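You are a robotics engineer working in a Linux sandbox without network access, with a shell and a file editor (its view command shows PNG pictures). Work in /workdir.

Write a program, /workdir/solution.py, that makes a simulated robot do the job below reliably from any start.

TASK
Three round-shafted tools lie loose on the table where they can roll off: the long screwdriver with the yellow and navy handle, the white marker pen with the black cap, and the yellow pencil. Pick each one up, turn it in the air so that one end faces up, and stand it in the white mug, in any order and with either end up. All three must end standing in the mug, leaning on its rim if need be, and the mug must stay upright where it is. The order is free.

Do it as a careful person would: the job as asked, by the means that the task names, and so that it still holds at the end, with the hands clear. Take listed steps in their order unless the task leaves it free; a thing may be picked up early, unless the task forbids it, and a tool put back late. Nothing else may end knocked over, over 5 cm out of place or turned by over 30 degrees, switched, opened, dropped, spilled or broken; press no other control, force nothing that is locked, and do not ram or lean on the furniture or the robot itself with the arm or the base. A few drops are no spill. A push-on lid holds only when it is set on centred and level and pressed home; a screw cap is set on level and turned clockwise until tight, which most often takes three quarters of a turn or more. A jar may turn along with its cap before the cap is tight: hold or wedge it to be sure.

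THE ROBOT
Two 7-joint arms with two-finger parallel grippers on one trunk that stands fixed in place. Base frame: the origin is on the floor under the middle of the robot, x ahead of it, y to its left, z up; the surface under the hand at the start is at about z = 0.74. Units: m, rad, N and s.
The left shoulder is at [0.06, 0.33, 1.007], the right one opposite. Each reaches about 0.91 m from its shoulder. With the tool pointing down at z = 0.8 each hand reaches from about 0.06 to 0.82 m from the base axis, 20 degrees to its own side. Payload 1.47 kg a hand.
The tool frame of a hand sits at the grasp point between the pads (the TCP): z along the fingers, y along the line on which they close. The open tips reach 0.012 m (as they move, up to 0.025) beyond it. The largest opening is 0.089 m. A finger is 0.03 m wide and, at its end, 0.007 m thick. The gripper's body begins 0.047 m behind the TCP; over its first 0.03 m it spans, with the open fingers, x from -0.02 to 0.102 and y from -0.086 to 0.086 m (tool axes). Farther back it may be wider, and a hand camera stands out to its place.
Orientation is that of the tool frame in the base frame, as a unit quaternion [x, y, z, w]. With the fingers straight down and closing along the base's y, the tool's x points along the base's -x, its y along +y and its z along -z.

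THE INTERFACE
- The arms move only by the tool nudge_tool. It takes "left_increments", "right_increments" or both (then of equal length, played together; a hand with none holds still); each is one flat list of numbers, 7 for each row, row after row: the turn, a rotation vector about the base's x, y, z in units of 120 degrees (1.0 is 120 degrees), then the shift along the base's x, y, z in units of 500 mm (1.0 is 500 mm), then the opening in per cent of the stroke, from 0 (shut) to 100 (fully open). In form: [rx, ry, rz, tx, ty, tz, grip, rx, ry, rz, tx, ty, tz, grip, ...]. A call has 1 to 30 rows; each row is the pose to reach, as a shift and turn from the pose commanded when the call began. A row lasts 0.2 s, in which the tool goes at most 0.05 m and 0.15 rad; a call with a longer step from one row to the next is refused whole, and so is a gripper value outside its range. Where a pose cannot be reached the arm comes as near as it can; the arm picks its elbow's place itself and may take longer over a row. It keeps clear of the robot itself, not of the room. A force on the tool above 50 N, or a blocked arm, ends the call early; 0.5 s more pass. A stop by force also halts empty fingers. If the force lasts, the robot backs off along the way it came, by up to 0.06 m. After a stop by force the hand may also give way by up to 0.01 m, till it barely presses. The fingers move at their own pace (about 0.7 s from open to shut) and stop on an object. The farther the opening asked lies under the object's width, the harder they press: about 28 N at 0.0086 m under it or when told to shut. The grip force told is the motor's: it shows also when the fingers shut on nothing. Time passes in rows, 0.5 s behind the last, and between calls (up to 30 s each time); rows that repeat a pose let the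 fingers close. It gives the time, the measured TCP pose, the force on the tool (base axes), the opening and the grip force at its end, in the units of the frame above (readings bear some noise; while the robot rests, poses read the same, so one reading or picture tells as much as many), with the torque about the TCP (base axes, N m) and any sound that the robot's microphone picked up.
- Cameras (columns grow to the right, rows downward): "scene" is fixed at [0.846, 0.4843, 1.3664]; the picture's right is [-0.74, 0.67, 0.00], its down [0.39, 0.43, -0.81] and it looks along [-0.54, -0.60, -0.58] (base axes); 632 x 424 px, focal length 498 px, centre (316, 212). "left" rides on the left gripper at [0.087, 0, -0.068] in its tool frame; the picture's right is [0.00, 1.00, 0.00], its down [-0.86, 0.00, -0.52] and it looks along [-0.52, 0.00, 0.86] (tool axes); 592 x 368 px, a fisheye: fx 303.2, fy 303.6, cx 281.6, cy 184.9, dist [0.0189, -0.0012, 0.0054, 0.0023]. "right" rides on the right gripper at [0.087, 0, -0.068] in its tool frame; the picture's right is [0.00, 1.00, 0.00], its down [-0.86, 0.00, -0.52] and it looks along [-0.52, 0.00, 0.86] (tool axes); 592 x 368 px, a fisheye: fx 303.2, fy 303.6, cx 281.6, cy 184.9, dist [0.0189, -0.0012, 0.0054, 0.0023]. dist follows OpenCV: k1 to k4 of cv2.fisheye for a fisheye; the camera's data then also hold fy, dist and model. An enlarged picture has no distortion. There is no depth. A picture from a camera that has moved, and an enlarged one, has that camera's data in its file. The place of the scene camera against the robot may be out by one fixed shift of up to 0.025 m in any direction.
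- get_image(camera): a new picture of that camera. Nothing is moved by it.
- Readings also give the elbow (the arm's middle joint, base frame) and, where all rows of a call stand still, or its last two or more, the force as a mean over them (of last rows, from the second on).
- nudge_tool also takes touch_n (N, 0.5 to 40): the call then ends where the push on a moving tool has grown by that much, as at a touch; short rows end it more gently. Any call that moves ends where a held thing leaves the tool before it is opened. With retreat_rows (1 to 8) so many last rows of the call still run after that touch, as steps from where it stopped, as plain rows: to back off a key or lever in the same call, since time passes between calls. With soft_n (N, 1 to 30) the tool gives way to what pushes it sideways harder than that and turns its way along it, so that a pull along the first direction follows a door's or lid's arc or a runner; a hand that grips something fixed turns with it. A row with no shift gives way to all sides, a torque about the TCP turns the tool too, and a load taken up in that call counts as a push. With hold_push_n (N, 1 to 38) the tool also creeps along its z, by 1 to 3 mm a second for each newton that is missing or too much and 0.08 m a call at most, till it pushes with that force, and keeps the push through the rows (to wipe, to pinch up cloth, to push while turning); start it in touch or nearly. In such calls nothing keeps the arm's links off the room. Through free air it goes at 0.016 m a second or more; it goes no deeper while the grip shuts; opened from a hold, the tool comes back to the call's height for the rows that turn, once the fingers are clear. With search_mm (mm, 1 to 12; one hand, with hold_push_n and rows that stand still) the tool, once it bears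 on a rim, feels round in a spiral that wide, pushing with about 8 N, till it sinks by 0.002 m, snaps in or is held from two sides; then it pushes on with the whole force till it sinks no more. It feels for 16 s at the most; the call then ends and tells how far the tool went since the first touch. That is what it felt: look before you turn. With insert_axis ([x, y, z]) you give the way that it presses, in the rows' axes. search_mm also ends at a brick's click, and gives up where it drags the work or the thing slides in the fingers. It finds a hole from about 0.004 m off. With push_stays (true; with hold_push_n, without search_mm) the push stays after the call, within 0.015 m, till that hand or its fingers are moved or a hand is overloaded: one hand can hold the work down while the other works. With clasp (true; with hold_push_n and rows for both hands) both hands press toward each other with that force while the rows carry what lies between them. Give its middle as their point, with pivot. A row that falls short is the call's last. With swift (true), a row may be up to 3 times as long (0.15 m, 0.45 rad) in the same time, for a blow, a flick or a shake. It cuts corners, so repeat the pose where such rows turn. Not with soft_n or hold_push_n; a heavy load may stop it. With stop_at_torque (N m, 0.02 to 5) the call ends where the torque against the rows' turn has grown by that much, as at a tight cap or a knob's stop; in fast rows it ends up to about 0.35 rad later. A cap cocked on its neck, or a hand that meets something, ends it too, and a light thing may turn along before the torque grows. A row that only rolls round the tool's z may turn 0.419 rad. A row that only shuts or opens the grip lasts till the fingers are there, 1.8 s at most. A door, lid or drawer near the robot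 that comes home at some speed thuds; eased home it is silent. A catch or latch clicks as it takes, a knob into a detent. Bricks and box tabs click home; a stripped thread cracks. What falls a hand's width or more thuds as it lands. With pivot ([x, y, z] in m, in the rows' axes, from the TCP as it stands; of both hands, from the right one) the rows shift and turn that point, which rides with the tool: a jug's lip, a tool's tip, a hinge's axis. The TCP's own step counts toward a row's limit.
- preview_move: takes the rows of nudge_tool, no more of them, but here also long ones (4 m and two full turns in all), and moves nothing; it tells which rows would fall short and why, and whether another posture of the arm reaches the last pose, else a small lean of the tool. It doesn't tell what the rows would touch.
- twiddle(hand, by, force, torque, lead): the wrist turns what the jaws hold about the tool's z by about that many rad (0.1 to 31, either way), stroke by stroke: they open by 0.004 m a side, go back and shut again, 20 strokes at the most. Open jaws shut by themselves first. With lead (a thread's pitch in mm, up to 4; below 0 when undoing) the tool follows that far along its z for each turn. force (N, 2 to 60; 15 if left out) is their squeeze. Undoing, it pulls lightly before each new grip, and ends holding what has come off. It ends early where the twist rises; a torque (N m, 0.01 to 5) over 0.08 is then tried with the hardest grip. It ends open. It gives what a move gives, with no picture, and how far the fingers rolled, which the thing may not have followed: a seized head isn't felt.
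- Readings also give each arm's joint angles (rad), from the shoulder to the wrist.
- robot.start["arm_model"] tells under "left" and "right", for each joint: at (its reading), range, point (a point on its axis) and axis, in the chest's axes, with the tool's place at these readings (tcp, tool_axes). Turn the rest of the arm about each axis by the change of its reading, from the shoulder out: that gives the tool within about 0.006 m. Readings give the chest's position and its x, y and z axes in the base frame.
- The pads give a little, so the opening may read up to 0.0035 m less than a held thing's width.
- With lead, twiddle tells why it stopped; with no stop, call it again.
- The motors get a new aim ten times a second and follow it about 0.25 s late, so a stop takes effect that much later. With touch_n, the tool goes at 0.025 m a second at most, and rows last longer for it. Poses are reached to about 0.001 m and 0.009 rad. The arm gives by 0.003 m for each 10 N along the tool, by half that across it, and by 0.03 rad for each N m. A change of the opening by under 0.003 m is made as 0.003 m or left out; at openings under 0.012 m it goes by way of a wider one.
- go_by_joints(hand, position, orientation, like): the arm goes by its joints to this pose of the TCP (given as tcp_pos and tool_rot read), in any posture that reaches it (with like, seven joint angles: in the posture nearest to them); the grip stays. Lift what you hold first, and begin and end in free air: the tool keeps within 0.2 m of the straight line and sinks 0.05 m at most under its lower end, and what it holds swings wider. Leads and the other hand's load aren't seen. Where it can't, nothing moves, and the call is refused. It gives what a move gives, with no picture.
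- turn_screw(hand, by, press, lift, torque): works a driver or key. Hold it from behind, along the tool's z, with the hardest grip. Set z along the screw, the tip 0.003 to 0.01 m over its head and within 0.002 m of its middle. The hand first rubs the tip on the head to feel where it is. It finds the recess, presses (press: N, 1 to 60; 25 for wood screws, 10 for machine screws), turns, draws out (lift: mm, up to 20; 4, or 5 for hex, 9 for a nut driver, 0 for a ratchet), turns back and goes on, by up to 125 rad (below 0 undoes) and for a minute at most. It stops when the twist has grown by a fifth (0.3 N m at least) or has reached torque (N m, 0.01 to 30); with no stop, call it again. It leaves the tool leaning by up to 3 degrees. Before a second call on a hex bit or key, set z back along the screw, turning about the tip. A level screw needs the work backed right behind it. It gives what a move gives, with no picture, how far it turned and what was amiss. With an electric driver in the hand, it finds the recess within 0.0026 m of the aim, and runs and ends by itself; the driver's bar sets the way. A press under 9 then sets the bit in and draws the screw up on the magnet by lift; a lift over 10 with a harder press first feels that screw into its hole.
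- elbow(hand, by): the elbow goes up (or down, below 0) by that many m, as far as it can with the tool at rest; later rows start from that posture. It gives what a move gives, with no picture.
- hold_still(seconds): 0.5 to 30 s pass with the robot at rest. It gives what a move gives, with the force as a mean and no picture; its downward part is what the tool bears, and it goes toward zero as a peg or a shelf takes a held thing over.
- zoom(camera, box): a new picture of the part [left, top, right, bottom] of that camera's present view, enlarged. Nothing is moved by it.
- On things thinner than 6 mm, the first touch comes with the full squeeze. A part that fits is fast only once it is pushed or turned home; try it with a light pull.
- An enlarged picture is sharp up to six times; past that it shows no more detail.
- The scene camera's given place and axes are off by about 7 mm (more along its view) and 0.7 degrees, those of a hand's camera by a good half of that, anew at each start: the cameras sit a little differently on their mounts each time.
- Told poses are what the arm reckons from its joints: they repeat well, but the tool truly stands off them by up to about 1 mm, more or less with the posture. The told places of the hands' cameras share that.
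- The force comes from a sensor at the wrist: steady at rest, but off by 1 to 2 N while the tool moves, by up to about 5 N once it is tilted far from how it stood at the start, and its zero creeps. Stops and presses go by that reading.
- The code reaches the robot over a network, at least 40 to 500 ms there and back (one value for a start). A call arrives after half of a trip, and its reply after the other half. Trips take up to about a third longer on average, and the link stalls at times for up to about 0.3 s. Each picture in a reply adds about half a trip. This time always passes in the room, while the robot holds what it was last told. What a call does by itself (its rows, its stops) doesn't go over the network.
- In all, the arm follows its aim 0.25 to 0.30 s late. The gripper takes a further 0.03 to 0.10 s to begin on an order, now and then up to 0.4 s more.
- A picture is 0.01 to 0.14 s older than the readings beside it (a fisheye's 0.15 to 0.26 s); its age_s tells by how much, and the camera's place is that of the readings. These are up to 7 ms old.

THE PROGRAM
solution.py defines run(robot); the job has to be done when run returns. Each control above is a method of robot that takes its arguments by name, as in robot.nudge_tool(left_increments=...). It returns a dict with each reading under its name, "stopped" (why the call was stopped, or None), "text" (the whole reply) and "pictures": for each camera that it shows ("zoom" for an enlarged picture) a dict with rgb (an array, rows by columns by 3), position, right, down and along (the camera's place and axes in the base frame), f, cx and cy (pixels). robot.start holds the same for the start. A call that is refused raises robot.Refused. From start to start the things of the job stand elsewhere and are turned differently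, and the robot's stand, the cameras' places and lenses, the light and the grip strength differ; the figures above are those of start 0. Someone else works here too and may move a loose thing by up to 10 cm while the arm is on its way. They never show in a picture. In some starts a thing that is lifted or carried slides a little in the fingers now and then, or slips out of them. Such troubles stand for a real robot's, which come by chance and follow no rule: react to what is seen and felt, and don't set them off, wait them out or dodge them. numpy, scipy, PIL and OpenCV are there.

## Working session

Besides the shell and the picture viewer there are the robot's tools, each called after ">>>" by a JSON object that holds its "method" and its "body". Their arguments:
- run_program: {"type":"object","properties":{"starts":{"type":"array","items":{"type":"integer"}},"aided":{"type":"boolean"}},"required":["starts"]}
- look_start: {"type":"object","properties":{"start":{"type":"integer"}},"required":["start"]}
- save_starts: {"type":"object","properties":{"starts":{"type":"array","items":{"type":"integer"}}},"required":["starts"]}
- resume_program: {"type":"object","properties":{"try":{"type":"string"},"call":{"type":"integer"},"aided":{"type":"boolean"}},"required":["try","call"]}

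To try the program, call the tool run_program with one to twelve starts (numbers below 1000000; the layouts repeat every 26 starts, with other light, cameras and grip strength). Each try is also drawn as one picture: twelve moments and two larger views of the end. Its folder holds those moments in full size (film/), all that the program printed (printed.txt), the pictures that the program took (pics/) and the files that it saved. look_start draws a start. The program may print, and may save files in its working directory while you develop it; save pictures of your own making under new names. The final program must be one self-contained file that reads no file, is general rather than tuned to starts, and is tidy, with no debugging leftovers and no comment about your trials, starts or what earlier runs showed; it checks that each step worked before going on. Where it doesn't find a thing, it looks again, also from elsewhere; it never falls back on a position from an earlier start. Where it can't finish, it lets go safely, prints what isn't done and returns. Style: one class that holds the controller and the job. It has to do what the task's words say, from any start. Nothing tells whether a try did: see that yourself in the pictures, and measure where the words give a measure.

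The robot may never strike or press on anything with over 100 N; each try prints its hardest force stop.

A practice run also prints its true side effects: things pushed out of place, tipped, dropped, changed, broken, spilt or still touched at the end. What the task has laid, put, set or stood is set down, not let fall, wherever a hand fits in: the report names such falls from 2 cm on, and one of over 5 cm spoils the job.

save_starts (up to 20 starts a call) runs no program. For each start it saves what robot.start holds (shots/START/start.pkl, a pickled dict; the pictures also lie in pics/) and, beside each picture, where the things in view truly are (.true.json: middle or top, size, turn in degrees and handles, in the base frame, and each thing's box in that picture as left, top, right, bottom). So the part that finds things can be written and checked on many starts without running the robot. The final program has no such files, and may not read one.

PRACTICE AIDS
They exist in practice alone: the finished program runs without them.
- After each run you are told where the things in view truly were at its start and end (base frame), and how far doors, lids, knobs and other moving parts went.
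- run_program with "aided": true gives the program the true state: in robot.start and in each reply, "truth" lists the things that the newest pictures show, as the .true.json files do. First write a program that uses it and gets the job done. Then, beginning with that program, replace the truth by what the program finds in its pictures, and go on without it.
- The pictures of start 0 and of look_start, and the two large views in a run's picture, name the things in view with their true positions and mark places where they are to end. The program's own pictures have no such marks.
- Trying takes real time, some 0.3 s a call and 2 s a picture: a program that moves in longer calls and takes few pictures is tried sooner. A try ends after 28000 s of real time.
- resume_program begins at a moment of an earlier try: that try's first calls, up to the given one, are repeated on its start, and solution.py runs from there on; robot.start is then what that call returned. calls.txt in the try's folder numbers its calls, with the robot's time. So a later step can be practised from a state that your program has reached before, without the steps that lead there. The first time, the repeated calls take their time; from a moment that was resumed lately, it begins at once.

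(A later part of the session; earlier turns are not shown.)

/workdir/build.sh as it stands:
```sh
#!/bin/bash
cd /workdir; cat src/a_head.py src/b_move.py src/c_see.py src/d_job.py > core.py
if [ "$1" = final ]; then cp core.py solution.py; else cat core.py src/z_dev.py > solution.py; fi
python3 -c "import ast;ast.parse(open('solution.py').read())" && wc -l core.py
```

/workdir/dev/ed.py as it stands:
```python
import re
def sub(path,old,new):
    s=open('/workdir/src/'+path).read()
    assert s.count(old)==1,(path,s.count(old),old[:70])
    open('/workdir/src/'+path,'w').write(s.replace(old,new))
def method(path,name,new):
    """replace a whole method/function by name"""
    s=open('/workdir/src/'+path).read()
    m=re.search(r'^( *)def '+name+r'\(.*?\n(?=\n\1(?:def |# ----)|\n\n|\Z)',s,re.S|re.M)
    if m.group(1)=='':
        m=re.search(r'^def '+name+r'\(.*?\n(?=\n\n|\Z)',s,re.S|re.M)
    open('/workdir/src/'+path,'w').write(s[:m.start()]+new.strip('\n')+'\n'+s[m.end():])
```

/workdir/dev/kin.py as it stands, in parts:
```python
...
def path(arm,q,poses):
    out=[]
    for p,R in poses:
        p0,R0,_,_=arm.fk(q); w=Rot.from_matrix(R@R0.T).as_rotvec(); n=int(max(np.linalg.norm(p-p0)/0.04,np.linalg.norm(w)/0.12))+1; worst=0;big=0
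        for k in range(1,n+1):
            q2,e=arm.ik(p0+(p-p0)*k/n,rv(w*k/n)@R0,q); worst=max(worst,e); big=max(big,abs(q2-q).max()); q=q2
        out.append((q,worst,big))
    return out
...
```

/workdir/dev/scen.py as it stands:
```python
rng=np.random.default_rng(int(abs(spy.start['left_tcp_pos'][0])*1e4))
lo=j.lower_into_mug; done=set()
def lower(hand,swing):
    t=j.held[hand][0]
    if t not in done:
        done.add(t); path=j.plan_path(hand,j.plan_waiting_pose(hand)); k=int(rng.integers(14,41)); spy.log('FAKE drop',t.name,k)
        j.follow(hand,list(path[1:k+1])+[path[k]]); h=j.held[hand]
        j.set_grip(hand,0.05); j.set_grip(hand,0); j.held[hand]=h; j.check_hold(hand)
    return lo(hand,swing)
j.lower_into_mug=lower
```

```bash
cd /workdir && cat src/c_see.py
```

```text
    # ---- Pictures ----

    def raw_view(self, hand, picture):
        """A picture as logarithms of its colours against the cloth's, with the camera as told."""
        colours = np.log(cv2.GaussianBlur(picture["rgb"].astype(np.float32), (0, 0), 0.6) + 4)
        smooth = cv2.GaussianBlur(colours, (0, 0), 1.5)
        lit = smooth[smooth[..., 1] > np.log(45)]
        blueness = lit[:, 2] - lit[:, 0]
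        if hand not in self.tint:
            tint = np.percentile(blueness, 85)
            for _ in range(3):
                tint = np.median(blueness[abs(blueness - tint) < 0.08])
            self.tint[hand] = tint
        cloth = np.median(lit[np.argsort(abs(blueness - self.tint[hand]))[:len(lit) // 6]], axis=0)
        red, green, blue = np.moveaxis(smooth - cloth, -1, 0)
        bare = (abs(red - blue) < 0.13) & (abs(green - (red + blue) / 2) < 0.08) & (abs(green + 0.2) < 0.7)
        bare &= cv2.morphologyEx(green, cv2.MORPH_GRADIENT, np.ones((3, 3))) < 0.16
        bare = cv2.morphologyEx(bare.astype(np.uint8), cv2.MORPH_OPEN, np.ones((5, 5)))
        _, labels, stats, _ = cv2.connectedComponentsWithStats(bare)
        bare = bare * (stats[labels, cv2.CC_STAT_AREA] > 1500)
        tcp, turn = self.measured(hand)
        return SimpleNamespace(
            hand=hand, tcp=tcp, turn=turn, opening=self.opening(hand), colours=colours - cloth,
            glare=ramp(colours[..., 0], np.log(240), np.log(254)),
            bare=bare.astype(np.float32), position=np.array(picture["position"]),
            axes=np.array([picture[name] for name in ("right", "down", "along")]).T,
            fx=picture["f"], fy=picture["fy"], cx=picture["cx"], cy=picture["cy"],
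            dist=[float(k) for k in picture["dist"]])

    def develop(self, view):
        """Corrects a raw view's camera and adds colour maps, blank where the fingers hide the scene."""
        shift, twist = self.mount[view.hand]
        view.position = view.position + view.turn @ shift
        view.axes = Rotation.from_rotvec(view.turn @ twist).as_matrix() @ view.axes
        red, green, blue = np.moveaxis(view.colours, -1, 0)
        warm = red - blue
        reddish = np.maximum(ramp(red - green, 0.15, 0.23), view.glare)
        orange = ramp(warm + 0.4 * view.glare, 0.9, 1.6) * reddish * ramp(red, -1.2, -0.8)
        navy = ramp(cv2.blur((red + blue) / 2 - green, (3, 3)), 0.03, 0.08) * ramp(green, -0.15, -0.4)
        handle = np.maximum(orange, navy * cv2.dilate(orange, np.ones((21, 21))))
        levels = np.clip(np.dstack([green, warm, warm]) * 50 + 150, 0, 255).astype(np.uint8)
        thin = cv2.absdiff(levels, cv2.medianBlur(levels, 25)).sum(-1) / 50
        view.maps = np.dstack([
            ramp(warm + 0.2 * view.glare, 0.35, 0.9) * ramp(red, -0.7, -0.2),
            cv2.morphologyEx(handle, cv2.MORPH_CLOSE, np.ones((7, 7))),
            ramp(green + 0.2 * view.glare, -0.1, 0.5) * ramp(warm, 0.6, 0.35),
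            ramp(green, -0.15, -1.1),
            ramp(red - green, 0.2, 0.4) * ramp(green - blue, 0.6, 0.3) * ramp(red, -0.5, -0.1),
            ramp(thin, 0.1, 0.6),
            green,
            warm]).astype(np.float32)
        fingers = np.zeros(warm.shape, np.uint8)
        for pixels in project(view, view.tcp + box_points(hand_boxes(view.opening)[:6]) @ view.turn.T):
            cv2.fillConvexPoly(fingers, cv2.convexHull(pixels.astype(np.int32)), 1)
        view.maps[cv2.dilate(fingers, np.ones((11, 11))) > 0] = np.nan
        return view

    def cloth_matches(self, views):
        """Rows of (view, view, point, point): where two views put the same patch of the cloth."""
        grid, half, slack = bench_grid(FINE, self.table), 22, 15
        textures, usable = [], []
        for view in views:
            mask = sample(view, view.bare, grid, 0)
            mask *= np.linalg.norm(grid - view.position, axis=-1) < 1.7 * (view.position[2] - self.table)
            grey = sample(view, view.colours.mean(-1), grid, 0) * mask
            sharp, soft = (cv2.GaussianBlur(grey, (0, 0), blur) / (cv2.GaussianBlur(mask, (0, 0), blur) + 1e-6)
                           for blur in (1.2, 5))
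            textures.append(np.clip((sharp - soft) * mask, -0.03, 0.03))
            usable.append(cv2.blur(mask, (2 * half + 1,) * 2) > 0.88)
        wide = half + slack
        cells = list(product(*(range(wide, size - wide, half) for size in grid.shape[:2])))
        matches = []
        for (first, second), (row, column) in product(combinations(range(len(views)), 2), cells):
            if not (usable[first][row, column] and usable[second][row, column]):
                continue
            patch = textures[first][row - half:row + half + 1, column - half:column + half + 1]
            area = textures[second][row - wide:row + wide + 1, column - wide:column + wide + 1]
            fit = cv2.matchTemplate(area, patch, cv2.TM_CCOEFF_NORMED)
            i, j = np.unravel_index(fit.argmax(), fit.shape)
            if fit[i, j] > 0.45 and 0 < min(i, j) and max(i, j) < 2 * slack:
                peak = [(a - c) / (2 * (a - 2 * b + c) - 1e-9)
                        for a, b, c in (fit[i - 1:i + 2, j], fit[i, j - 1:j + 2])]
                shift = FINE * np.array([i - slack + peak[0], j - slack + peak[1], 0])
                matches.append((first, second, grid[row, column], grid[row, column] + shift))
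        return matches

    def calibrate(self, views):
        """Fits the cameras' mounts and the table's height so that raw views agree on the cloth."""
        matches = self.cloth_matches(views)
        if len(matches) < 20:
            return
        first, second, first_points, second_points = (np.array(column) for column in zip(*matches))
        positions, turns = np.array([v.position for v in views]), np.array([v.turn for v in views])
        cameras = np.array([list(SIDE).index(view.hand) for view in views])
        spread = np.array(([0.004] * 3 + [0.008] * 3) * 2 + [0.02])

        def landing(errors, index, points):
            shift, twist = np.einsum("nij,nkj->kni", turns[index], errors[:12].reshape(2, 2, 3)[cameras[index]])
            origin, ray = positions[index] + shift, points - positions[index]
            ray = ray + np.cross(twist, ray)
            return (origin + ray * (self.table + errors[12] - origin[:, 2:]) / ray[:, 2:])[:, :2]

        def misfit(errors):
            apart = landing(errors, first, first_points) - landing(errors, second, second_points)
            return np.concatenate([apart.ravel() / 0.001, errors / spread])

        errors = np.zeros(13)
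        for loss in ("soft_l1", "cauchy"):
            errors = least_squares(misfit, errors, loss=loss, x_scale=spread).x
        self.mount = dict(zip(SIDE, errors[:12].reshape(2, 2, 3)))
        self.table += errors[12]

    def map_heights(self, views):
        """Updates the map of how high things may be: whatever is seen against bare cloth is air."""
        fresh = np.full(self.heights.shape, LEVELS[-1])
        for level in LEVELS[-2::-1]:
            grid = bench_grid(COARSE, self.table + level)
            for view in views:
                fresh[sample(view, view.bare, grid, 0) > 0.5] = level
        watchers = sum(np.isfinite(sample(view, view.maps[..., LIGHT], grid)) for view in views)
        self.heights = np.where((watchers > 1) & (self.heights == 0), fresh, np.minimum(self.heights, fresh))

    # ---- Finding things ----

    def optimise(self, merit, seeds, spread, rounds=9, brood=300):
        """The best row of parameters, and its merit, from a random search round the best seeds."""
        pool, spread = np.asarray(seeds, float), np.asarray(spread, float)
        for _ in range(rounds):
            values = np.concatenate([merit(pool[i:i + 1000]) for i in range(0, len(pool), 1000)])
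            best = pool[np.argsort(-values)[:20]]
            parents = best[(len(best) * self.random.random(brood) ** 2).astype(int)]
            pool = np.vstack([best, parents + spread * self.random.normal(size=parents.shape)])
            spread = 0.68 * spread
        return best[0], values.max()

    def scatter(self, middle, spread, count):
        """The middle row of parameters and others spread evenly round it."""
        offsets = self.random.uniform(-1, 1, (count, len(middle))) * spread
        return np.vstack([middle, middle + offsets])

    def behind_mug(self, view, points):
        """Which points inside or over the mug its wall hides from a view."""
        rim = self.mug + MUG_HEIGHT * UP
        share = (rim[2] - points[..., 2:]) / (view.position[2] - points[..., 2:])
        crossing = points + share * (view.position - points) - rim
        return (share[..., 0] > 0) & (np.hypot(crossing[..., 0], crossing[..., 1]) > MUG_INNER)

    def likeness(self, tool, places, views, off_cloth=False, in_mug=False):
        """How well the tool's outline shows at each place, 0 to 1, in the two views that show it best."""
        probes = self.probes[tool.name]
        towards, facing, colour, weight = probes[:, 4:].T
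        scores = []
        for view in views:
            sight = view.position - places.foot
            across = unit(np.cross(places.axis, sight))
            near = np.cross(across, places.axis)
            sight_along = (sight * places.axis).sum(-1)[:, None] - probes[:, 0]
            surface = np.where(facing * sight_along > 0, -towards, towards)[..., None] * near[:, None]
            inner, outer = (along(places, probes[:, k]) + probes[:, k + 1, None] * across[:, None] + surface
                            for k in (0, 2))
            inside = sample(view, view.maps, inner)
            change = inside - sample(view, view.maps, outer)
            contrast = change[:, np.arange(len(probes)), colour.astype(int)]
            if off_cloth:
                pale = ramp(inside[..., LIGHT], -0.6, -0.2) * ramp(abs(inside[..., WARMTH] - 0.4), 0.35, 0.2)
                edge = ramp(abs(change[..., LIGHT]) + 2 * abs(change[..., WARMTH]), 0.1, 0.6)
                contrast = np.where(colour == WHITE, np.maximum(contrast, pale * edge), contrast)
            if in_mug:
                contrast[self.behind_mug(view, inner)] = 0
            scores.append(np.nan_to_num(contrast) @ weight)
        return np.sort(scores, axis=0)[-2:].mean(0)

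    def blob_seeds(self, tool, view):
        """Rows of (middle, yaw, pitch) that would explain slim blobs of the tool's colours in a view."""
        grid = bench_grid(FINE, self.table)
        flat = np.nan_to_num(sample(view, view.maps, grid))
        seeds = []
        for part in tool.parts:
            size = part.end - part.start
            if size < 0.04 or part.colour == STEEL:
                continue
            disc = cv2.getStructuringElement(cv2.MORPH_ELLIPSE, (int(3 * part.radius / FINE) + 5,) * 2)
            slim = cv2.morphologyEx(flat[..., part.colour], cv2.MORPH_TOPHAT, disc) > 0.4
            _, labels, stats, _ = cv2.connectedComponentsWithStats(slim.astype(np.uint8))
            for label in np.flatnonzero(stats[:, cv2.CC_STAT_AREA] * FINE ** 2 > 0.3 * size * part.radius)[1:]:
                points = grid[labels == label].astype(float)
                variances, axes = np.linalg.eigh(np.cov(points[:, :2].T))
                width, extent = np.sqrt(12 * abs(variances))
                if not (0.25 * size < extent < 2.2 * size and width < 4 * part.radius + 0.008):
                    continue
                ray = points.mean(0) - view.position
                for lift, turn, slide in product(np.arange(0, 0.07, 0.008), (0, np.pi), (-0.5, 0, 0.5)):
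                    point = view.position + ray * (1 + (lift + part.radius) / ray[2])
                    yaw = bearing(axes[:, 1]) + turn
                    offset = (length_of(tool) - part.start - part.end) / 2 + slide * (size - extent)
                    seeds.append([*(point + offset * direction(yaw)), yaw, 0])
        return seeds

    def fit_lying(self, tool, views, seeds, spread):
        """The place and likeness of a loose tool, searched round rows of (middle, yaw, pitch)."""
        def places(rows):
            axis = direction(rows[..., 3], rows[..., 4])
            return Place(rows[..., :3] - axis * length_of(tool) / 2, axis)

        row, score = self.optimise(lambda rows: self.likeness(tool, places(rows), views), seeds, spread)
        return places(row), score

    def refit_lying(self, tool, views, place, reach, slide=0.0):
        """The same round a known place, from which it may also have slid lengthwise; keeps its height."""
        middle = np.r_[middle_of(tool, place), bearing(place.axis), np.arcsin(place.axis[2])]
        spread = np.array([reach, reach, 0, 8 * reach, 0])
        seeds = self.scatter(middle, spread, 2000)
        seeds[1000:, :2] += self.random.uniform(-slide, slide, (len(seeds) - 1000, 1)) * place.axis[:2]
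        return self.fit_lying(tool, views, seeds, spread / 4)

    def find_lying(self, tool, views):
        """Where a loose tool lies according to these views, or None."""
        seeds = [seed for view in views for seed in self.blob_seeds(tool, view)]
        if not seeds:
            return None
        place, score = self.fit_lying(tool, views, seeds, [0.004, 0.004, 0.004, 0.04, 0.08])
        resting = self.table + radius_at(tool, tool.balance)
        flat = Place(np.r_[place.foot[:2], resting], direction(bearing(place.axis)))
        flat, flat_score = self.refit_lying(tool, views, flat, 0.006)
        if flat_score > 0.9 * score:
            place, score = flat, flat_score
        return place if score > 0.3 and self.from_mug(along(place, beads(tool)[0])).min() > MUG_INNER else None

    def find_mug(self, views):
        """The middle of the upright mug's foot, found by its bright rim, or None."""
        ring = direction(np.linspace(0, 2 * np.pi, 48, endpoint=False))
        radii = (MUG_OUTER + MUG_INNER) / 2 + np.array([0, -0.0045, 0.0045])
        offsets = (radii[:, None, None] * ring).reshape(-1, 3)

        def merit(rims):
            scores = []
            for view in views:
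                light = sample(view, view.maps[..., LIGHT], rims[:, None] + offsets).clip(-0.3, 1.2)
                rim, inside, outside = np.split(light, 3, 1)
                ridge = np.minimum(rim - inside, rim - outside) + 0.25 * (2 * rim - inside - outside)
                scores.append(np.nan_to_num(np.tanh(ridge / 0.4)).mean(1))
            return np.sort(scores, axis=0)[-2:].mean(0)

        kernel = np.zeros((61, 61), np.float32)
        np.add.at(kernel, tuple(np.rint(30 + offsets[:, :2].T / FINE).astype(int)), 1)
        grid, seeds = bench_grid(FINE, self.table + MUG_HEIGHT), []
        kernel *= np.where(abs(np.hypot(*(np.indices(kernel.shape) - 30)) * FINE - radii[0]) < 0.002, 2, -1)
        for view in views:
            light = np.nan_to_num(sample(view, view.maps[..., LIGHT], grid)).clip(-0.3, 1.2)
            response = cv2.filter2D(np.clip(light - cv2.blur(light, (7, 7)), -0.1, 0.1), -1, kernel)
            seeds.extend(grid.reshape(-1, 3)[np.argpartition(-response.ravel(), 60)[:60]])
        rim, score = self.optimise(merit, seeds, [0.002, 0.002, 0], rounds=6)
        return rim - MUG_HEIGHT * UP if score > 0.2 else None
```

```bash
cd /workdir && cat src/d_job.py
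```

```text
    def find_standing(self, tool, views):
        """Where a tool stands in the mug according to these views, or None.

        Rows of (foot, crossing of the rim's plane) are searched; the place where the tool
        was left counts a little more than the others.
        """
        leeway = MUG_INNER + 0.001 - radius_at(tool, [0.005, MUG_HEIGHT])
        rise = MUG_HEIGHT - MUG_FLOOR
        left_at = np.ones(4)
        if tool in self.standing:
            left_at = (along(self.standing[tool], [0, rise]) - self.mug)[:, :2].ravel()

        def places(rows):
            foot = np.insert(rows[..., :2], 2, MUG_FLOOR, -1)
            return Place(self.mug + foot, unit(np.insert(rows[..., 2:], 2, MUG_HEIGHT, -1) - foot))

        def merit(rows):
            offsets = np.linalg.norm(rows.reshape(-1, 2, 2), axis=-1)
            return (self.likeness(tool, places(rows), views, True, True) - shortfall(leeway, offsets, 0.015).sum(-1)
                    + 0.05 / (1 + (((rows - left_at) / 0.006) ** 2).sum(-1)))

        spots = direction(self.random.uniform(0, 2 * np.pi, (4000, 2)))[..., :2] * leeway[:, None]
        spots[1500:] *= np.sqrt(self.random.random((2500, 2, 1)))
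        spots[3600:, 1] = spots[3600:, 0]
        row, score = self.optimise(merit, np.vstack([left_at, spots.reshape(-1, 4)]), [0.006, 0.006, 0.003, 0.003])
        return places(row) if score > tool.proof else None

    def measure_hold(self, hand, views):
        """Finds how the tool sits in the fingers now, as it may have slid or turned."""
        tool, hold = self.held[hand]
        pose = self.pose(hand)

        def merit(rows):
            change = ((rows - hold) / [0.005, 0.06, 0.004]) ** 2
            return (self.likeness(tool, carried(pose, Hold(*rows.T)), views, True)
                    - 0.02 * np.tanh(change[:, :2]).sum(-1) - 0.01 * change[:, 2])

        seeds = np.vstack([self.scatter(np.array(hold), [0.01, 0.1, 0.004], 500),
                           self.scatter(np.array(hold), [0.06, 0.8, 0.008], 2500)])
        row, score = self.optimise(merit, seeds, [0.004, 0.03, 0.002])
        if score < 0.2:
            raise RuntimeError(f"the {tool.name} can't be made out in the fingers")
        self.held[hand] = tool, Hold(*row)

    # ---- Looking ----

    def shoot(self, hand):
        return self.raw_view(hand, self.call("get_image", camera=hand)["pictures"][hand])

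    def look(self, hand, target, heading, back, height, aside=0.0):
        """A view of a target from as near to the given camera place as the hand can safely get."""
        wish = np.array([heading, back, height, aside])
        leeway = np.array([0.45, 0.15, 0.1, 0.05])
        rows = self.scatter(wish, leeway, 400)
        heading, back, height, aside = rows.T
        pitch = np.arctan2(height, back) - 0.42
        x, z = direction(heading, np.pi / 2 - pitch), direction(heading, -pitch)
        turn = np.stack([x, np.cross(z, x), z], -1)
        camera = target - back[:, None] * direction(heading) + height[:, None] * UP + aside[:, None] * turn[..., 1]
        poses = self.pose_of(hand, camera - turn @ CAMERA, turn)
        stretch = np.linalg.norm(poses[:, :3] - WRIST_BACK * z - self.shoulder[hand], axis=-1) + WRIST_ASIDE
        cost = ((((rows - wish) / leeway) ** 2).sum(-1) + 10 * self.strain(hand, poses)
                + shortfall(ARM_REACH - 0.03, stretch, 0.02) + shortfall(self.room(hand, poses), 0.05, 0.005))
        self.grip[hand] = STROKE
        self.travel(hand, poses[cost.argmin()])
        return self.develop(self.shoot(hand))

    def look_down(self, hand, spot):
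        """Two views of a spot on the bench, from either side of it."""
        self.park(OTHER[hand])
        target = np.r_[spot[:2], self.table]
        back = np.clip(np.linalg.norm((target - self.shoulder[hand])[:2]) - 0.58, -0.1, 0.25)
        views = [self.look(hand, target, self.outward(hand, target), back, 0.3, aside) for aside in (0.1, -0.1)]
        self.map_heights(views)
        return views

    def nearer_hand(self, point):
        return min(SIDE, key=lambda hand: np.linalg.norm(point - self.shoulder[hand]))

    @property
    def worker(self):
        """The hand that stands the tools in the mug."""
        return self.nearer_hand(self.mug)

    def survey(self):
        """Scans the bench with both hands, calibrates their cameras and notes where everything is."""
        views = [self.shoot(hand) for hand in SIDE]
        for hand, side in SIDE.items():
            for x, y, *attitude in SURVEY:
                pose = np.array([x, y, self.table + 0.28, *attitude]) * [1, side, 1, side, 1, side]
                self.attempt(self.travel, hand, pose)
                views.append(self.shoot(hand))
            self.attempt(self.park, hand)
        self.calibrate(views)
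        views = [self.develop(view) for view in views]
        self.map_heights(views)
        self.mug = self.find_mug(views)
        for tool in TOOLS:
            self.lying[tool] = self.find_lying(tool, views)

    def search(self, find, hint=None):
        """Yields what find makes of views of the hinted spot, and then of the rest of the bench."""
        spots = [np.array([x, y, self.table]) for x, y in product((0.48, 0.75), (0.0, 0.3, -0.3, -0.6))]
        if hint is not None:
            spots = [hint] + sorted(spots, key=lambda spot: np.linalg.norm(spot - hint))
        for spot in spots:
            yield find(self.look_down(self.nearer_hand(spot), spot))

    def look_at_mug(self, helper, high, swing):
        """A view of the mug and the air over it from the helper's side, clear of the other arm."""
        target = self.mug + 0.14 * UP
        heading = self.outward(OTHER[helper], target) - SIDE[helper] * (0.8 if high else 1.35) + swing
        return self.look(helper, target, heading, *((0.21, 0.26) if high else (0.27, 0.21)))

    def inspect_mug(self, tools, swing=0.0):
        """Finds the mug anew, and which of these tools stand in it; returns the views.

        The working hand is in front of the mug; if it is empty, its camera is used as well.
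        """
        worker = self.worker
        for turn in SWINGS:
            order = (True, False) if self.held[worker] else (False, True)
            views = [self.look_at_mug(OTHER[worker], high, swing + turn) for high in order]
            if not self.held[worker]:
                views.append(self.develop(self.shoot(worker)))
            found = self.find_mug(views)
            if found is None:
                continue
            moved, self.mug = found - self.mug, found
            if np.linalg.norm(moved) > 0.008:
                self.standing = {tool: Place(foot + moved, axis) for tool, (foot, axis) in self.standing.items()}
            if np.linalg.norm(moved) < 0.03:
                places = {tool: self.find_standing(tool, views) for tool in tools}
                self.standing = {tool: place for tool, place in places.items() if place is not None}
                return views
        raise RuntimeError("the mug can't be made out")

    def locate(self, tool):
        """Looks for a tool where it was last, then in the mug, then all over the bench."""
        for count, place in enumerate(self.search(partial(self.find_lying, tool), self.last_seen.get(tool))):
            self.lying[tool] = place
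            if place is not None:
                return
            if count == 0 and tool in self.last_seen:
                self.park(OTHER[self.worker])
                self.look(self.worker, self.mug + 0.14 * UP, self.outward(self.worker, self.mug), 0.28, 0.2)
                self.inspect_mug([*self.standing, tool], SWINGS[1])
                if tool in self.standing:
                    return
        self.steps[tool] += MAX_STEPS // 2
        raise RuntimeError(f"the {tool.name} is nowhere to be seen")

    # ---- Planning ----

    def bench_without(self, tool, place):
        """The height map without a tool that lies at this place."""
        offsets = bench_grid(COARSE, 0)[..., :2] - place.foot[:2]
        stations = np.clip(offsets @ place.axis[:2], -0.004, length_of(tool) + 0.004)
        apart = np.linalg.norm(offsets - stations[..., None] * place.axis[:2], axis=-1)
        return np.where(apart < radius_at(tool, stations, 0.008) + 0.007, 0, self.heights)

    def hold_on_table(self, tool, station, angle):
        """The hold in which the lowest corner of the fingers almost meets the table."""
        bite = radius_at(tool, tool.balance) - 0.001
        return Hold(station, angle, 0.025 - (bite - 0.015 * abs(np.sin(angle))) / abs(np.cos(angle)))

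    def grasp_pose(self, hand, place, hold):
        return self.pose_holding(hand, place, hold, -np.sign(np.cos(hold.angle))[..., None] * UP)

    def grasp_opening(self, tool, station):
        return 2 * float(radius_at(tool, station, 0.015)) + 0.02

    def grasp_cost(self, hand, poses, opening, chart):
        """A cost, under 1 where a hand can reach these poses from above without touching anything."""
        chart = cv2.dilate(chart, np.ones((3, 3)))
        return (self.strain(hand, poses) + self.strain(hand, raised(poses, HOVER))
                + shortfall(self.headroom(hand, poses, opening, np.minimum(chart, CLUTTER)), -0.002, 0.02)
                + 0.3 * ramp(-self.headroom(hand, poses, opening + 0.008, chart), 0.002, 0.15)
                + shortfall(self.hand_gap(hand, poses, opening, self.mug_balls()), 0.02, 0.006)
                + shortfall(self.hand_gap(hand, raised(poses, HOVER), STROKE, self.mug_balls()), 0.02, 0.006))

    def plan_grasp(self, hand, tool, place, to_stand):
        """The best hold on a lying tool and its cost: one to stand it up with, or one to shift it."""
        if to_stand:
            stations, angles = np.meshgrid([0, 0.003], [0, -0.04, -0.08, 0.04])
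            extra = (stations / 0.01) ** 2 + (angles / 0.2) ** 2
            stations, angles = stations + tool.grip, angles + tool.lean
        else:
            stations, leans, flips = np.meshgrid(np.arange(0.02, min(length_of(tool) - 0.019, 0.14), 0.008),
                                                 np.arange(-0.45, 0.35, 0.075), [0, 1])
            uneven = abs(radius_at(tool, stations - 0.016) - radius_at(tool, stations + 0.016))
            extra = ((stations - tool.balance) / 0.06) ** 2 + 3 * leans ** 2 + 150 * uneven
            angles = np.where(flips, np.pi + leans, leans)
        holds = self.hold_on_table(tool, stations.ravel(), angles.ravel())
        poses = self.grasp_pose(hand, place, holds)
        opening = self.grasp_opening(tool, tool.grip if to_stand else tool.balance)
        cost = (self.grasp_cost(hand, poses, opening, self.bench_without(tool, place)) + extra.ravel()
                + 0.03 * (poses[:, 5] - self.outward(hand, poses)) ** 2)
        for snag in self.snags:
            cost += 0.7 * ramp(np.linalg.norm(poses[:, :2] - snag[:2], axis=-1), 0.03, 0.01)
        return Hold(*(values[cost.argmin()] for values in holds)), cost.min()

    def plan_spot(self, hand, tool, hold, source):
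        """A free place, near the source, to lay a held tool so that it can be picked up for standing."""
        worker = self.worker
        final = self.hold_on_table(tool, tool.grip, tool.lean)
        stations, sizes = beads(tool, 0.015)
        margins = cv2.distanceTransform((self.heights == 0).astype(np.uint8), cv2.DIST_L2, 5) * COARSE
        rims = cv2.distanceTransform((self.heights < LEVELS[-1]).astype(np.uint8), cv2.DIST_L2, 5) * COARSE

        def places(rows):
            axis = direction(rows[..., 2])
            level = np.full_like(rows[..., :1], self.table + radius_at(tool, tool.balance))
            return Place(np.concatenate([rows[..., :2], level], -1) - tool.balance * axis, axis)

        def merit(rows):
            spots = places(rows)
            points = along(spots, stations)
            laying, taking = self.grasp_pose(hand, spots, hold), self.grasp_pose(worker, spots, final)
            stretch = np.linalg.norm(self.wrist(worker, taking) - self.shoulder[worker], axis=-1)
            return -(shortfall((read_map(margins, points) - sizes).min(-1), 0.03, 0.01)
                     + shortfall(read_map(rims, points).min(-1), 0.1, 0.1)
                     + shortfall(self.from_mug(points).min(-1), 0.1, 0.03)
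                     + self.grasp_cost(hand, laying, self.grasp_opening(tool, hold.station), self.heights)
                     + 2 * self.grasp_cost(worker, taking, self.grasp_opening(tool, tool.grip) + 0.02, self.heights)
                     + shortfall(ARM_REACH - 0.04, stretch, 0.03)
                     + 0.1 * (taking[:, 5] - self.outward(worker, taking)) ** 2
                     + 0.03 * (laying[:, 5] - self.pose(hand)[5]) ** 2
                     + np.linalg.norm(rows[:, :2] - source[:2], axis=-1))

        seeds = self.scatter(np.array([0.55, 0.0, 0.0]), [0.25, 0.35, np.pi], 3000)
        return places(self.optimise(merit, seeds, [0.02, 0.02, 0.2], rounds=5, brood=200)[0])

    def plan_waiting_pose(self, hand):
        """A pose that holds the tool upright just before the mug, where the other camera sees both."""
        hold = self.held[hand][1]
        wish = np.array([self.outward(hand, self.mug), 0.1, 0.02])
        leeway = np.array([0.4, 0.05, 0.03])
        rows = self.scatter(wish, leeway, 200)
        ahead = direction(rows[:, 0])
        lean = np.clip(hold.angle, 0.2, 0.5) - hold.angle
        place = Place(self.mug - rows[:, 1:2] * ahead + (MUG_HEIGHT + rows[:, 2:]) * UP,
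                      direction(rows[:, 0], np.pi / 2 - lean))
        poses = self.pose_holding(hand, place, hold, ahead)
        cost = ((((rows - wish) / leeway) ** 2).sum(-1) + 10 * self.strain(hand, poses)
                + shortfall(self.room(hand, poses), 0.04, 0.005))
        return poses[cost.argmin()]

    def plan_insertion(self, hand, earlier=None):
        """Rows of (foot, lean, heading) are searched for the way into the mug with the most room.

        Returns the best row, the hand's pose with the tool on the mug's floor, and the tool's axis.
        """
        tool, hold = self.held[hand]
        outward = self.outward(hand, self.mug)
        size = radius_at(tool, 0.0, MUG_HEIGHT)
        seat = direction(outward + SIDE[hand] * tool.seat)[:2] * (MUG_INNER - size - 0.005)
        opening = self.grasp_opening(tool, hold.station)
        chart = np.minimum(self.heights, CLUTTER)

        def arrange(rows):
            ones = np.ones_like(rows[..., :1])
            place = Place(self.mug + np.concatenate([rows[..., :2], MUG_FLOOR * ones], -1),
                          unit(np.concatenate([rows[..., 2:4], ones], -1)))
            return place, self.pose_holding(hand, place, hold, direction(rows[..., 4]))

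        def obstruction(rows):
            place, poses = arrange(rows)
            gap = MUG_INNER - size - self.from_mug(along(place, [0, MUG_HEIGHT - MUG_FLOOR])).max(-1)
            for other, spot in self.standing.items():
                stations, sizes = beads(other, 0.005)
                apart = np.cross(along(spot, stations) - place.foot[:, None], place.axis[:, None])
                gap = np.minimum(gap, (np.linalg.norm(apart, axis=-1) - sizes - size).min(-1))
            sweep = [shifted(poses, lift * place.axis) for lift in (0, ENTRY / 2, ENTRY)]
            sweep.append(shifted(poses, -0.025 * turn_of(poses)[..., 2]))
            hand_gap = np.min([self.hand_gap(hand, stage, opening, self.mug_balls()) for stage in sweep], axis=0)
            way = [(self.pose(hand) + sweep[2]) / 2, sweep[2], poses, sweep[3]]
            joints, _, _ = rehearse(self.arms[hand], self.joints(hand), np.stack(way, 1))
            headroom = np.minimum(self.headroom(hand, poses, opening, chart), self.wrist_headroom(hand, joints).min(-1))
            return (shortfall(gap, 0.005, 0.002) + shortfall(hand_gap, 0.008, 0.002) + shortfall(headroom, 0.015, 0.006)
                    + 4 * (self.strain(hand, poses) + self.strain(hand, sweep[2])))

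        def merit(rows):
            swing = SIDE[hand] * (rows[:, 4] - outward)
            return -(obstruction(rows) + 0.2 * (((rows[:, :2] - seat) / 0.02) ** 2).sum(-1)
                     + ((rows[:, 2:4] / (0.003 / size)) ** 2).sum(-1)
                     + 0.3 * (swing / 0.5) ** 2 + shortfall(0.45, swing, 0.1))

        if earlier is None:
            seeds = self.scatter(np.r_[0, 0, 0, 0, outward], [0.028, 0.028, 0.25, 0.25, 0.8], 1500)
            seeds[:700, 2:4] *= 0.2
        else:
            seeds = self.scatter(earlier, [0.003, 0.003, 0.03, 0.03, 0.05], 100)
        row, _ = self.optimise(merit, seeds, [0.004, 0.004, 0.04, 0.04, 0.1], rounds=8, brood=150)
        if obstruction(row[None])[0] > 10:
            raise RuntimeError(f"the {tool.name}, as it is held, has no free way into the mug")
        place, pose = arrange(row)
        return row, pose, place.axis

    # ---- The job ----

    def pick(self, hand, tool, hold):
        """Takes a lying tool with this hold and lifts it."""
        self.park(OTHER[hand])
        expected = self.lying.pop(tool)
        self.last_seen[tool] = middle_of(tool, expected)
        self.grip[hand] = STROKE
        self.travel(hand, raised(self.grasp_pose(hand, expected, hold), HOVER))
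        place, score = self.refit_lying(tool, [self.develop(self.shoot(hand))], expected, 0.015, 0.1)
        needed = 0.35 if self.steps[tool] < 3 else 0.25
        if score < needed or np.linalg.norm(middle_of(tool, place) - self.last_seen[tool]) > 0.018:
            raise RuntimeError(f"the {tool.name} is no longer where it lay")
        goal = self.grasp_pose(hand, place, hold)
        self.grip[hand] = self.grasp_opening(tool, hold.station)
        self.move(hand, raised(goal, HOVER - 0.01))
        self.snags.append(goal)
        if self.feel(hand, raised(goal, 0.006), 0.005) > 0.005:
            raise RuntimeError(f"the fingers met something beside the {tool.name}")
        self.feel(hand, raised(goal, -0.004), 0.0012)
        self.set_grip(hand, 0, 0.025 - np.interp(self.opening(hand), *TIP_REACH))
        if not -0.005 < self.opening(hand) - 2 * radius_at(tool, hold.station, 0.012) < 0.004:
            raise RuntimeError(f"the fingers did not close on the {tool.name}")
        self.snags.pop()
        self.held[hand] = tool, hold
        self.heights = self.bench_without(tool, expected)
        self.move(hand, raised(self.pose(hand), HOVER), 0.01)

    def lay_down(self, hand):
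        """Lays the held tool on a free spot, and lets go once it is down."""
        tool, hold = self.held[hand]
        self.park(OTHER[hand])
        spot = self.plan_spot(hand, tool, hold, self.pose(hand))
        goal = self.grasp_pose(hand, spot, hold)
        self.last_seen[tool] = middle_of(tool, spot)
        self.travel(hand, raised(goal, HOVER))
        if self.feel(hand, raised(goal, 0.006), 0.005) < 0.002:
            self.feel(hand, raised(goal, -0.01), 0.0012)
        self.set_grip(hand, self.opening(hand) + 0.02)
        self.lying[tool] = spot
        self.move(hand, raised(self.pose(hand), HOVER), 0.01)

    def lower_into_mug(self, hand, swing):
        """Brings the held tool down on the mug's floor; tells whether it got there."""
        self.travel(hand, self.plan_waiting_pose(hand))
        self.measure_hold(hand, self.inspect_mug(list(self.standing), swing))
        row, goal, axis = self.plan_insertion(hand)
        self.travel(hand, shifted(goal, ENTRY * axis))
        view = self.develop(self.shoot(OTHER[hand]))
        mug = self.find_mug([view])
        if mug is None or self.from_mug(mug) > 0.007:
            return False
        self.measure_hold(hand, [view])
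        row, goal, axis = self.plan_insertion(hand, row)
        self.travel(hand, shifted(goal, ENTRY * axis))
        if self.feel(hand, shifted(goal, 0.008 * axis), 0.005) > 0.004:
            self.move(hand, shifted(goal, ENTRY * axis), 0.01)
            return False
        self.feel(hand, shifted(goal, -0.018 * axis), 0.0012)
        return True

    def back_off(self, hand):
        """Draws an empty hand back from what stands in the mug."""
        pose = self.pose(hand)
        self.move(hand, shifted(pose, -0.05 * turn_of(pose)[:, 2]), 0.005)
        self.move(hand, shifted(pose, 0.04 * UP - 0.13 * turn_of(pose)[:, 2]))

    def stand_in_mug(self, hand):
        """Stands the held tool in the mug, lets go, backs off and checks what stands there."""
        tool = self.held[hand][0]
        if not any(self.lower_into_mug(hand, swing) for swing in SWINGS):
            raise RuntimeError(f"the {tool.name} did not go into the mug")
        self.standing[tool] = carried(self.pose(hand), self.held[hand][1])
        self.last_seen[tool] = self.mug - 0.08 * direction(self.outward(hand, self.mug))
        self.set_grip(hand, self.opening(hand) + 0.02)
        self.back_off(hand)
        self.inspect_mug(list(self.standing))

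    def advance(self, tool):
        """One step with a tool: finds it, and then stands it in the mug or shifts it to a better place."""
        self.recover()
        if self.mug is None:
            self.mug = next((mug for mug in self.search(self.find_mug) if mug is not None), None)
        if self.mug is None:
            self.steps = dict.fromkeys(TOOLS, MAX_STEPS)
            raise RuntimeError("the mug is nowhere to be seen")
        if self.lying.get(tool) is None:
            self.locate(tool)
        if tool in self.standing:
            return
        hold, cost = self.plan_grasp(self.worker, tool, self.lying[tool], True)
        if cost < max(1, self.shifts[tool]):
            self.pick(self.worker, tool, hold)
            self.stand_in_mug(self.worker)
            return
        plans = {hand: self.plan_grasp(hand, tool, self.lying[tool], False) for hand in SIDE}
        hand = min(SIDE, key=lambda hand: plans[hand][1] + 0.1 * (hand != self.worker))
        self.pick(hand, tool, plans[hand][0])
        self.lay_down(hand)
        self.shifts[tool] += 1

    def recover(self):
        """Clears up after a failed step: lays down what is held, and takes the hands into free air."""
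        for hand in SIDE:
            pose = self.pose(hand)
            if self.held[hand]:
                rise = self.table + MUG_FLOOR + ENTRY - carried(pose, self.held[hand][1]).foot[2]
                self.move(hand, raised(pose, max(rise, 0)), 0.01)
                self.lay_down(hand)
            elif pose[2] < self.table + HOVER - 0.01 and turn_of(pose)[2, 2] < -0.7:
                self.set_grip(hand, min(self.opening(hand) + 0.02, STROKE))
                self.move(hand, raised(pose, HOVER), 0.01)
            elif self.from_mug(pose) < 0.08 and pose[2] < self.table + 0.3:
                self.back_off(hand)

    def let_go(self, hand):
        """As a last resort, lowers a held tool straight down until it rests, and opens the hand."""
        pose = self.pose(hand)
        self.feel(hand, raised(pose, self.table - pose[2]), 0.005)
        self.set_grip(hand, self.opening(hand) + 0.02)
        self.move(hand, pose, 0.01)

    def run(self):
        self.attempt(self.survey)
        while open_tools := [tool for tool in TOOLS if tool not in self.standing and self.steps[tool] < MAX_STEPS]:
            self.steps[open_tools[0]] += 1
            self.attempt(self.advance, open_tools[0])
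        self.attempt(self.recover)
        for hand in SIDE:
            if self.held[hand]:
                self.attempt(self.let_go, hand)
            self.attempt(self.park, hand)
        for tool in TOOLS:
            if tool not in self.standing:
                print(f"Not done: the {tool.name} does not stand in the mug.")


def run(robot):
    ToolStander(robot).run()
```

```bash
cd /workdir && cat src/z_dev.py; ls runs; awk 'length>120 {print FILENAME": "FNR": "length}' src/*.py
```

```text
# ======== development wrapper ========
import pickle, time, traceback, functools
np.set_printoptions(precision=4, suppress=True, linewidth=200)
NM = {'screwdriver': 'navy-striped screwdriver'}
class Spy:
    def __init__(s, robot):
        s.r = robot; s.start = robot.start; s.Refused = robot.Refused; s.rec = [('start', {}, robot.start)]; s.T = {}; s.f = open('log.txt', 'w'); s.note(robot.start); s.t = 0
    def log(s, *a): print(*a, file=s.f, flush=True)
    def note(s, r):
        for a in r.get('truth') or []: s.T[a['name']] = a
    def __getattr__(s, n):
        f = getattr(s.r, n)
        def g(**k):
            r = f(**k); s.rec.append((n, k, r)); s.note(r); s.t = r.get('time', s.t)
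            h = k.get('hand') or k.get('camera') or ('left' if 'left_increments' in k else 'right')
            if n == 'nudge_tool' or n == 'go_by_joints' or n == 'elbow':
                s.log(f"  #{len(s.rec)-1} {n[:5]} {h[0]} n={len(k.get(h+'_increments',[]))//7} t={s.t:.1f} p={r[h+'_tcp_pos']} F={r[h+'_wrist_force']} w={r[h+'_gripper_width']} q={np.round(r[h+'_joint angles'],2).tolist()}", 'touch' if 'touch_n' in k else '', r['stopped'] or '', 'SHORT' if 'out of reach' in r['text'] or 'short' in r['text'] else '', *[l for l in r['text'].split('\n') if 'sound' in l or 'heard' in l])
            else: s.log(f"  #{len(s.rec)-1} {n} {h}")
            return r
        return g
def true_place(tool, T):
    t = T.get(NM.get(tool.name, tool.name))
    if not t: return None
    return np.array(t['centre']), t.get('yaw'), t.get('tilt'), t.get('foot_top_z')
def versus(tool, p, T):
    if p is None: return 'None'
    c = p.foot + p.axis * length_of(tool) / 2; t = true_place(tool, T)
    o = f"c={c} yaw={np.degrees(bearing(p.axis)):.1f} el={np.degrees(np.arcsin(p.axis[2])):.1f}"
    if t: o += f" ERR={np.round((c-t[0])*1000,1)} tyaw={t[1]} ttilt={t[2]} z={t[3]}"
    return o
def instrument(j, spy):
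    last = {}
    def wrap_(name, show=None, before=None):
        f = getattr(j, name)
        def g(*a, **k):
            if before: spy.log(f'> {name}', before(*a))
            t0 = time.process_time()
            try: r = f(*a, **k)
            except RuntimeError as e:
                if not hasattr(e, 'said'): e.said = 1; spy.log('!!!', name, e, 'score', last.get('s'))
                raise
            if show:
                o = show(r, *a)
                if o: spy.log(f'{name}:', o, f'({time.process_time()-t0:.1f}s)')
            return r
        setattr(j, name, g)
    def mug(r, *a):
        t = spy.T.get('mug'); e = ''
        if t and r is not None: e = np.round((r - np.array(t['centre']) + 0.019 * direction(np.radians(t['yaw'])))[:2] * 1000, 1), t['centre'], t['tilt']
        return f"{r} s={last['s']:.2f} ERR={e}"
    wrap_('optimise', lambda r, *a: last.update(s=r[1]))
    wrap_('calibrate', lambda r, *a: f"table={j.table:.4f} {[np.round(m.ravel()*1000,1) for m in j.mount.values()]}")
    wrap_('find_mug', mug)
    wrap_('find_lying', lambda r, t, *a: f"{t.name} s={last['s']:.2f} {versus(t, r, spy.T)}")
    wrap_('refit_lying', lambda r, t, v, *a: len(v) == 1 and f"{t.name} s={r[1]:.2f} {versus(t, r[0], spy.T)}")
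    wrap_('find_standing', lambda r, t, *a: f"{t.name} s={last['s']:.2f} {versus(t, r, spy.T)}" + (f" foot={np.round((r.foot-j.mug)[:2]*1000,1)}" if r else ''))
    wrap_('measure_hold', lambda r, h, *a: f"{np.array(j.held[h][1])} s={last['s']:.2f} {versus(j.held[h][0], carried(j.pose(h), j.held[h][1]), spy.T)}")
    wrap_('plan_grasp', lambda r, h, t, p, st: f"{h} {t.name} stand={st} {np.array(r[0])} cost={r[1]:.2f}")
    wrap_('plan_spot', lambda r, h, t, *a: f"{versus(t, r, {})} merit={last['s']:.2f}")
    wrap_('plan_insertion', lambda r, *a: f"{r[0]} merit={last['s']:.2f} pose={r[1]}")
    wrap_('pick', before=lambda h, t, hold: f"{h} {t.name} {np.array(hold)}")
    for n in ('lay_down', 'stand_in_mug', 'locate'): wrap_(n, before=lambda a: getattr(a, 'name', a))
    wrap_('plan_path', lambda r, *a: (lambda b: abs(b).max() > 1e-6 and f"bulge={np.round(b,2)} merit={last['s']:.2f}")(r[20] - (r[0] + r[-1]) / 2))
    for n in ('follow', 'move', 'travel', 'advance', 'call'): wrap_(n)
def run(robot):
    if 'arm_model' not in robot.start: robot.start['arm_model'] = pickle.load(open('/workdir/shots/0/start.pkl', 'rb'))['arm_model']
    spy = Spy(robot); j = ToolStander(spy); instrument(j, spy)
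    import os
    if os.path.exists('/workdir/dev/scen.py') and 'truth' in robot.start: exec(open('/workdir/dev/scen.py').read(), {**globals(), 'j': j, 'spy': spy})
    try: j.run()
    except Exception: spy.log(traceback.format_exc()); print('CRASH', traceback.format_exc()[-400:])
    pickle.dump(spy.rec, open('rec.pkl', 'wb'))
003_start2
004_start2
005_start2
006_start2
007_start0
007_start1
007_start11
007_start13
007_start14
007_start18
007_start21
007_start23
007_start3
007_start5
007_start6
007_start9
008_start0
009_start1
009_start18
009_start6
010_start10
010_start2
010_start3
010_start4
010_start5
010_start7
010_start8
010_start9
011_start9
012_start9
013_start0
013_start11
013_start12
013_start13
013_start14
013_start15
013_start16
013_start9
014_start43
014_start45
014_start46
014_start47
014_start48
014_start49
014_start50
014_start51
015_start49
016_start57
016_start58
016_start59
016_start62
016_start70
016_start72
016_start74
016_start75
018_start1
018_start3
018_start4
018_start8
019_start1
019_start3
019_start4
019_start8
src/z_dev.py: 9: 175
src/z_dev.py: 19: 420
src/z_dev.py: 51: 153
src/z_dev.py: 58: 160
src/z_dev.py: 59: 153
src/z_dev.py: 65: 148
src/z_dev.py: 68: 132
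src/z_dev.py: 71: 150
```

```bash
cd /workdir && mv dev/scen.py dev/scenB.py && python3 - <<'E'
import sys; sys.path.insert(0,'dev')
from ed import *
sub('src/c_see.py','''        """How well the tool's outline shows at each place, 0 to 1, in the two views that show it best."""
''','''        """How well the tool's outline shows at each place, 0 to 1, in the two views that show it best.

        With off_cloth, white parts count against any background; with in_mug, hidden parts count as unseen.
        """
''')
E
./build.sh; python3 - <<'E'
import ast,re
src=open('/workdir/core.py').read()
t=ast.parse(src)
names=[n.name for n in ast.walk(t) if isinstance(n,(ast.FunctionDef,ast.ClassDef))]
for n in t.body:
    if isinstance(n,ast.Assign):
        for x in ast.walk(n.targets[0]):
            if isinstance(x,ast.Name): names.append(x.id)
    if isinstance(n,(ast.Import,ast.ImportFrom)):
        names+= [a.asname or a.name for a in n.names]
for n in names:
    c=len(re.findall(r'\b'+n+r'\b',src))
    if c<2: print('unused',n)
for f in ast.walk(t):
    if isinstance(f,ast.FunctionDef):
        st={x.id for x in ast.walk(f) if isinstance(x,ast.Name) and isinstance(x.ctx,ast.Store)}|{a.arg for a in f.args.args}
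        ld={x.id for x in ast.walk(f) if isinstance(x,ast.Name) and isinstance(x.ctx,ast.Load)}
        if st-ld-{'_'}: print(f.name, st-ld-{'_'})
print(max(len(l) for l in src.split('\n')))
E
```

```text
1261 core.py
unused __init__
attempt {'self'}
line {'self'}
hold_on_table {'self'}
grasp_opening {'self'}
120Traceback (most recent call last):
  File "<stdin>", line 3, in <module>
  File "/workdir/dev/ed.py", line 3, in sub
    s=open('/workdir/src/'+path).read()
      ~~~~^^^^^^^^^^^^^^^^^^^^^^
FileNotFoundError: [Errno 2] No such file or directory: '/workdir/src/src/c_see.py'
```

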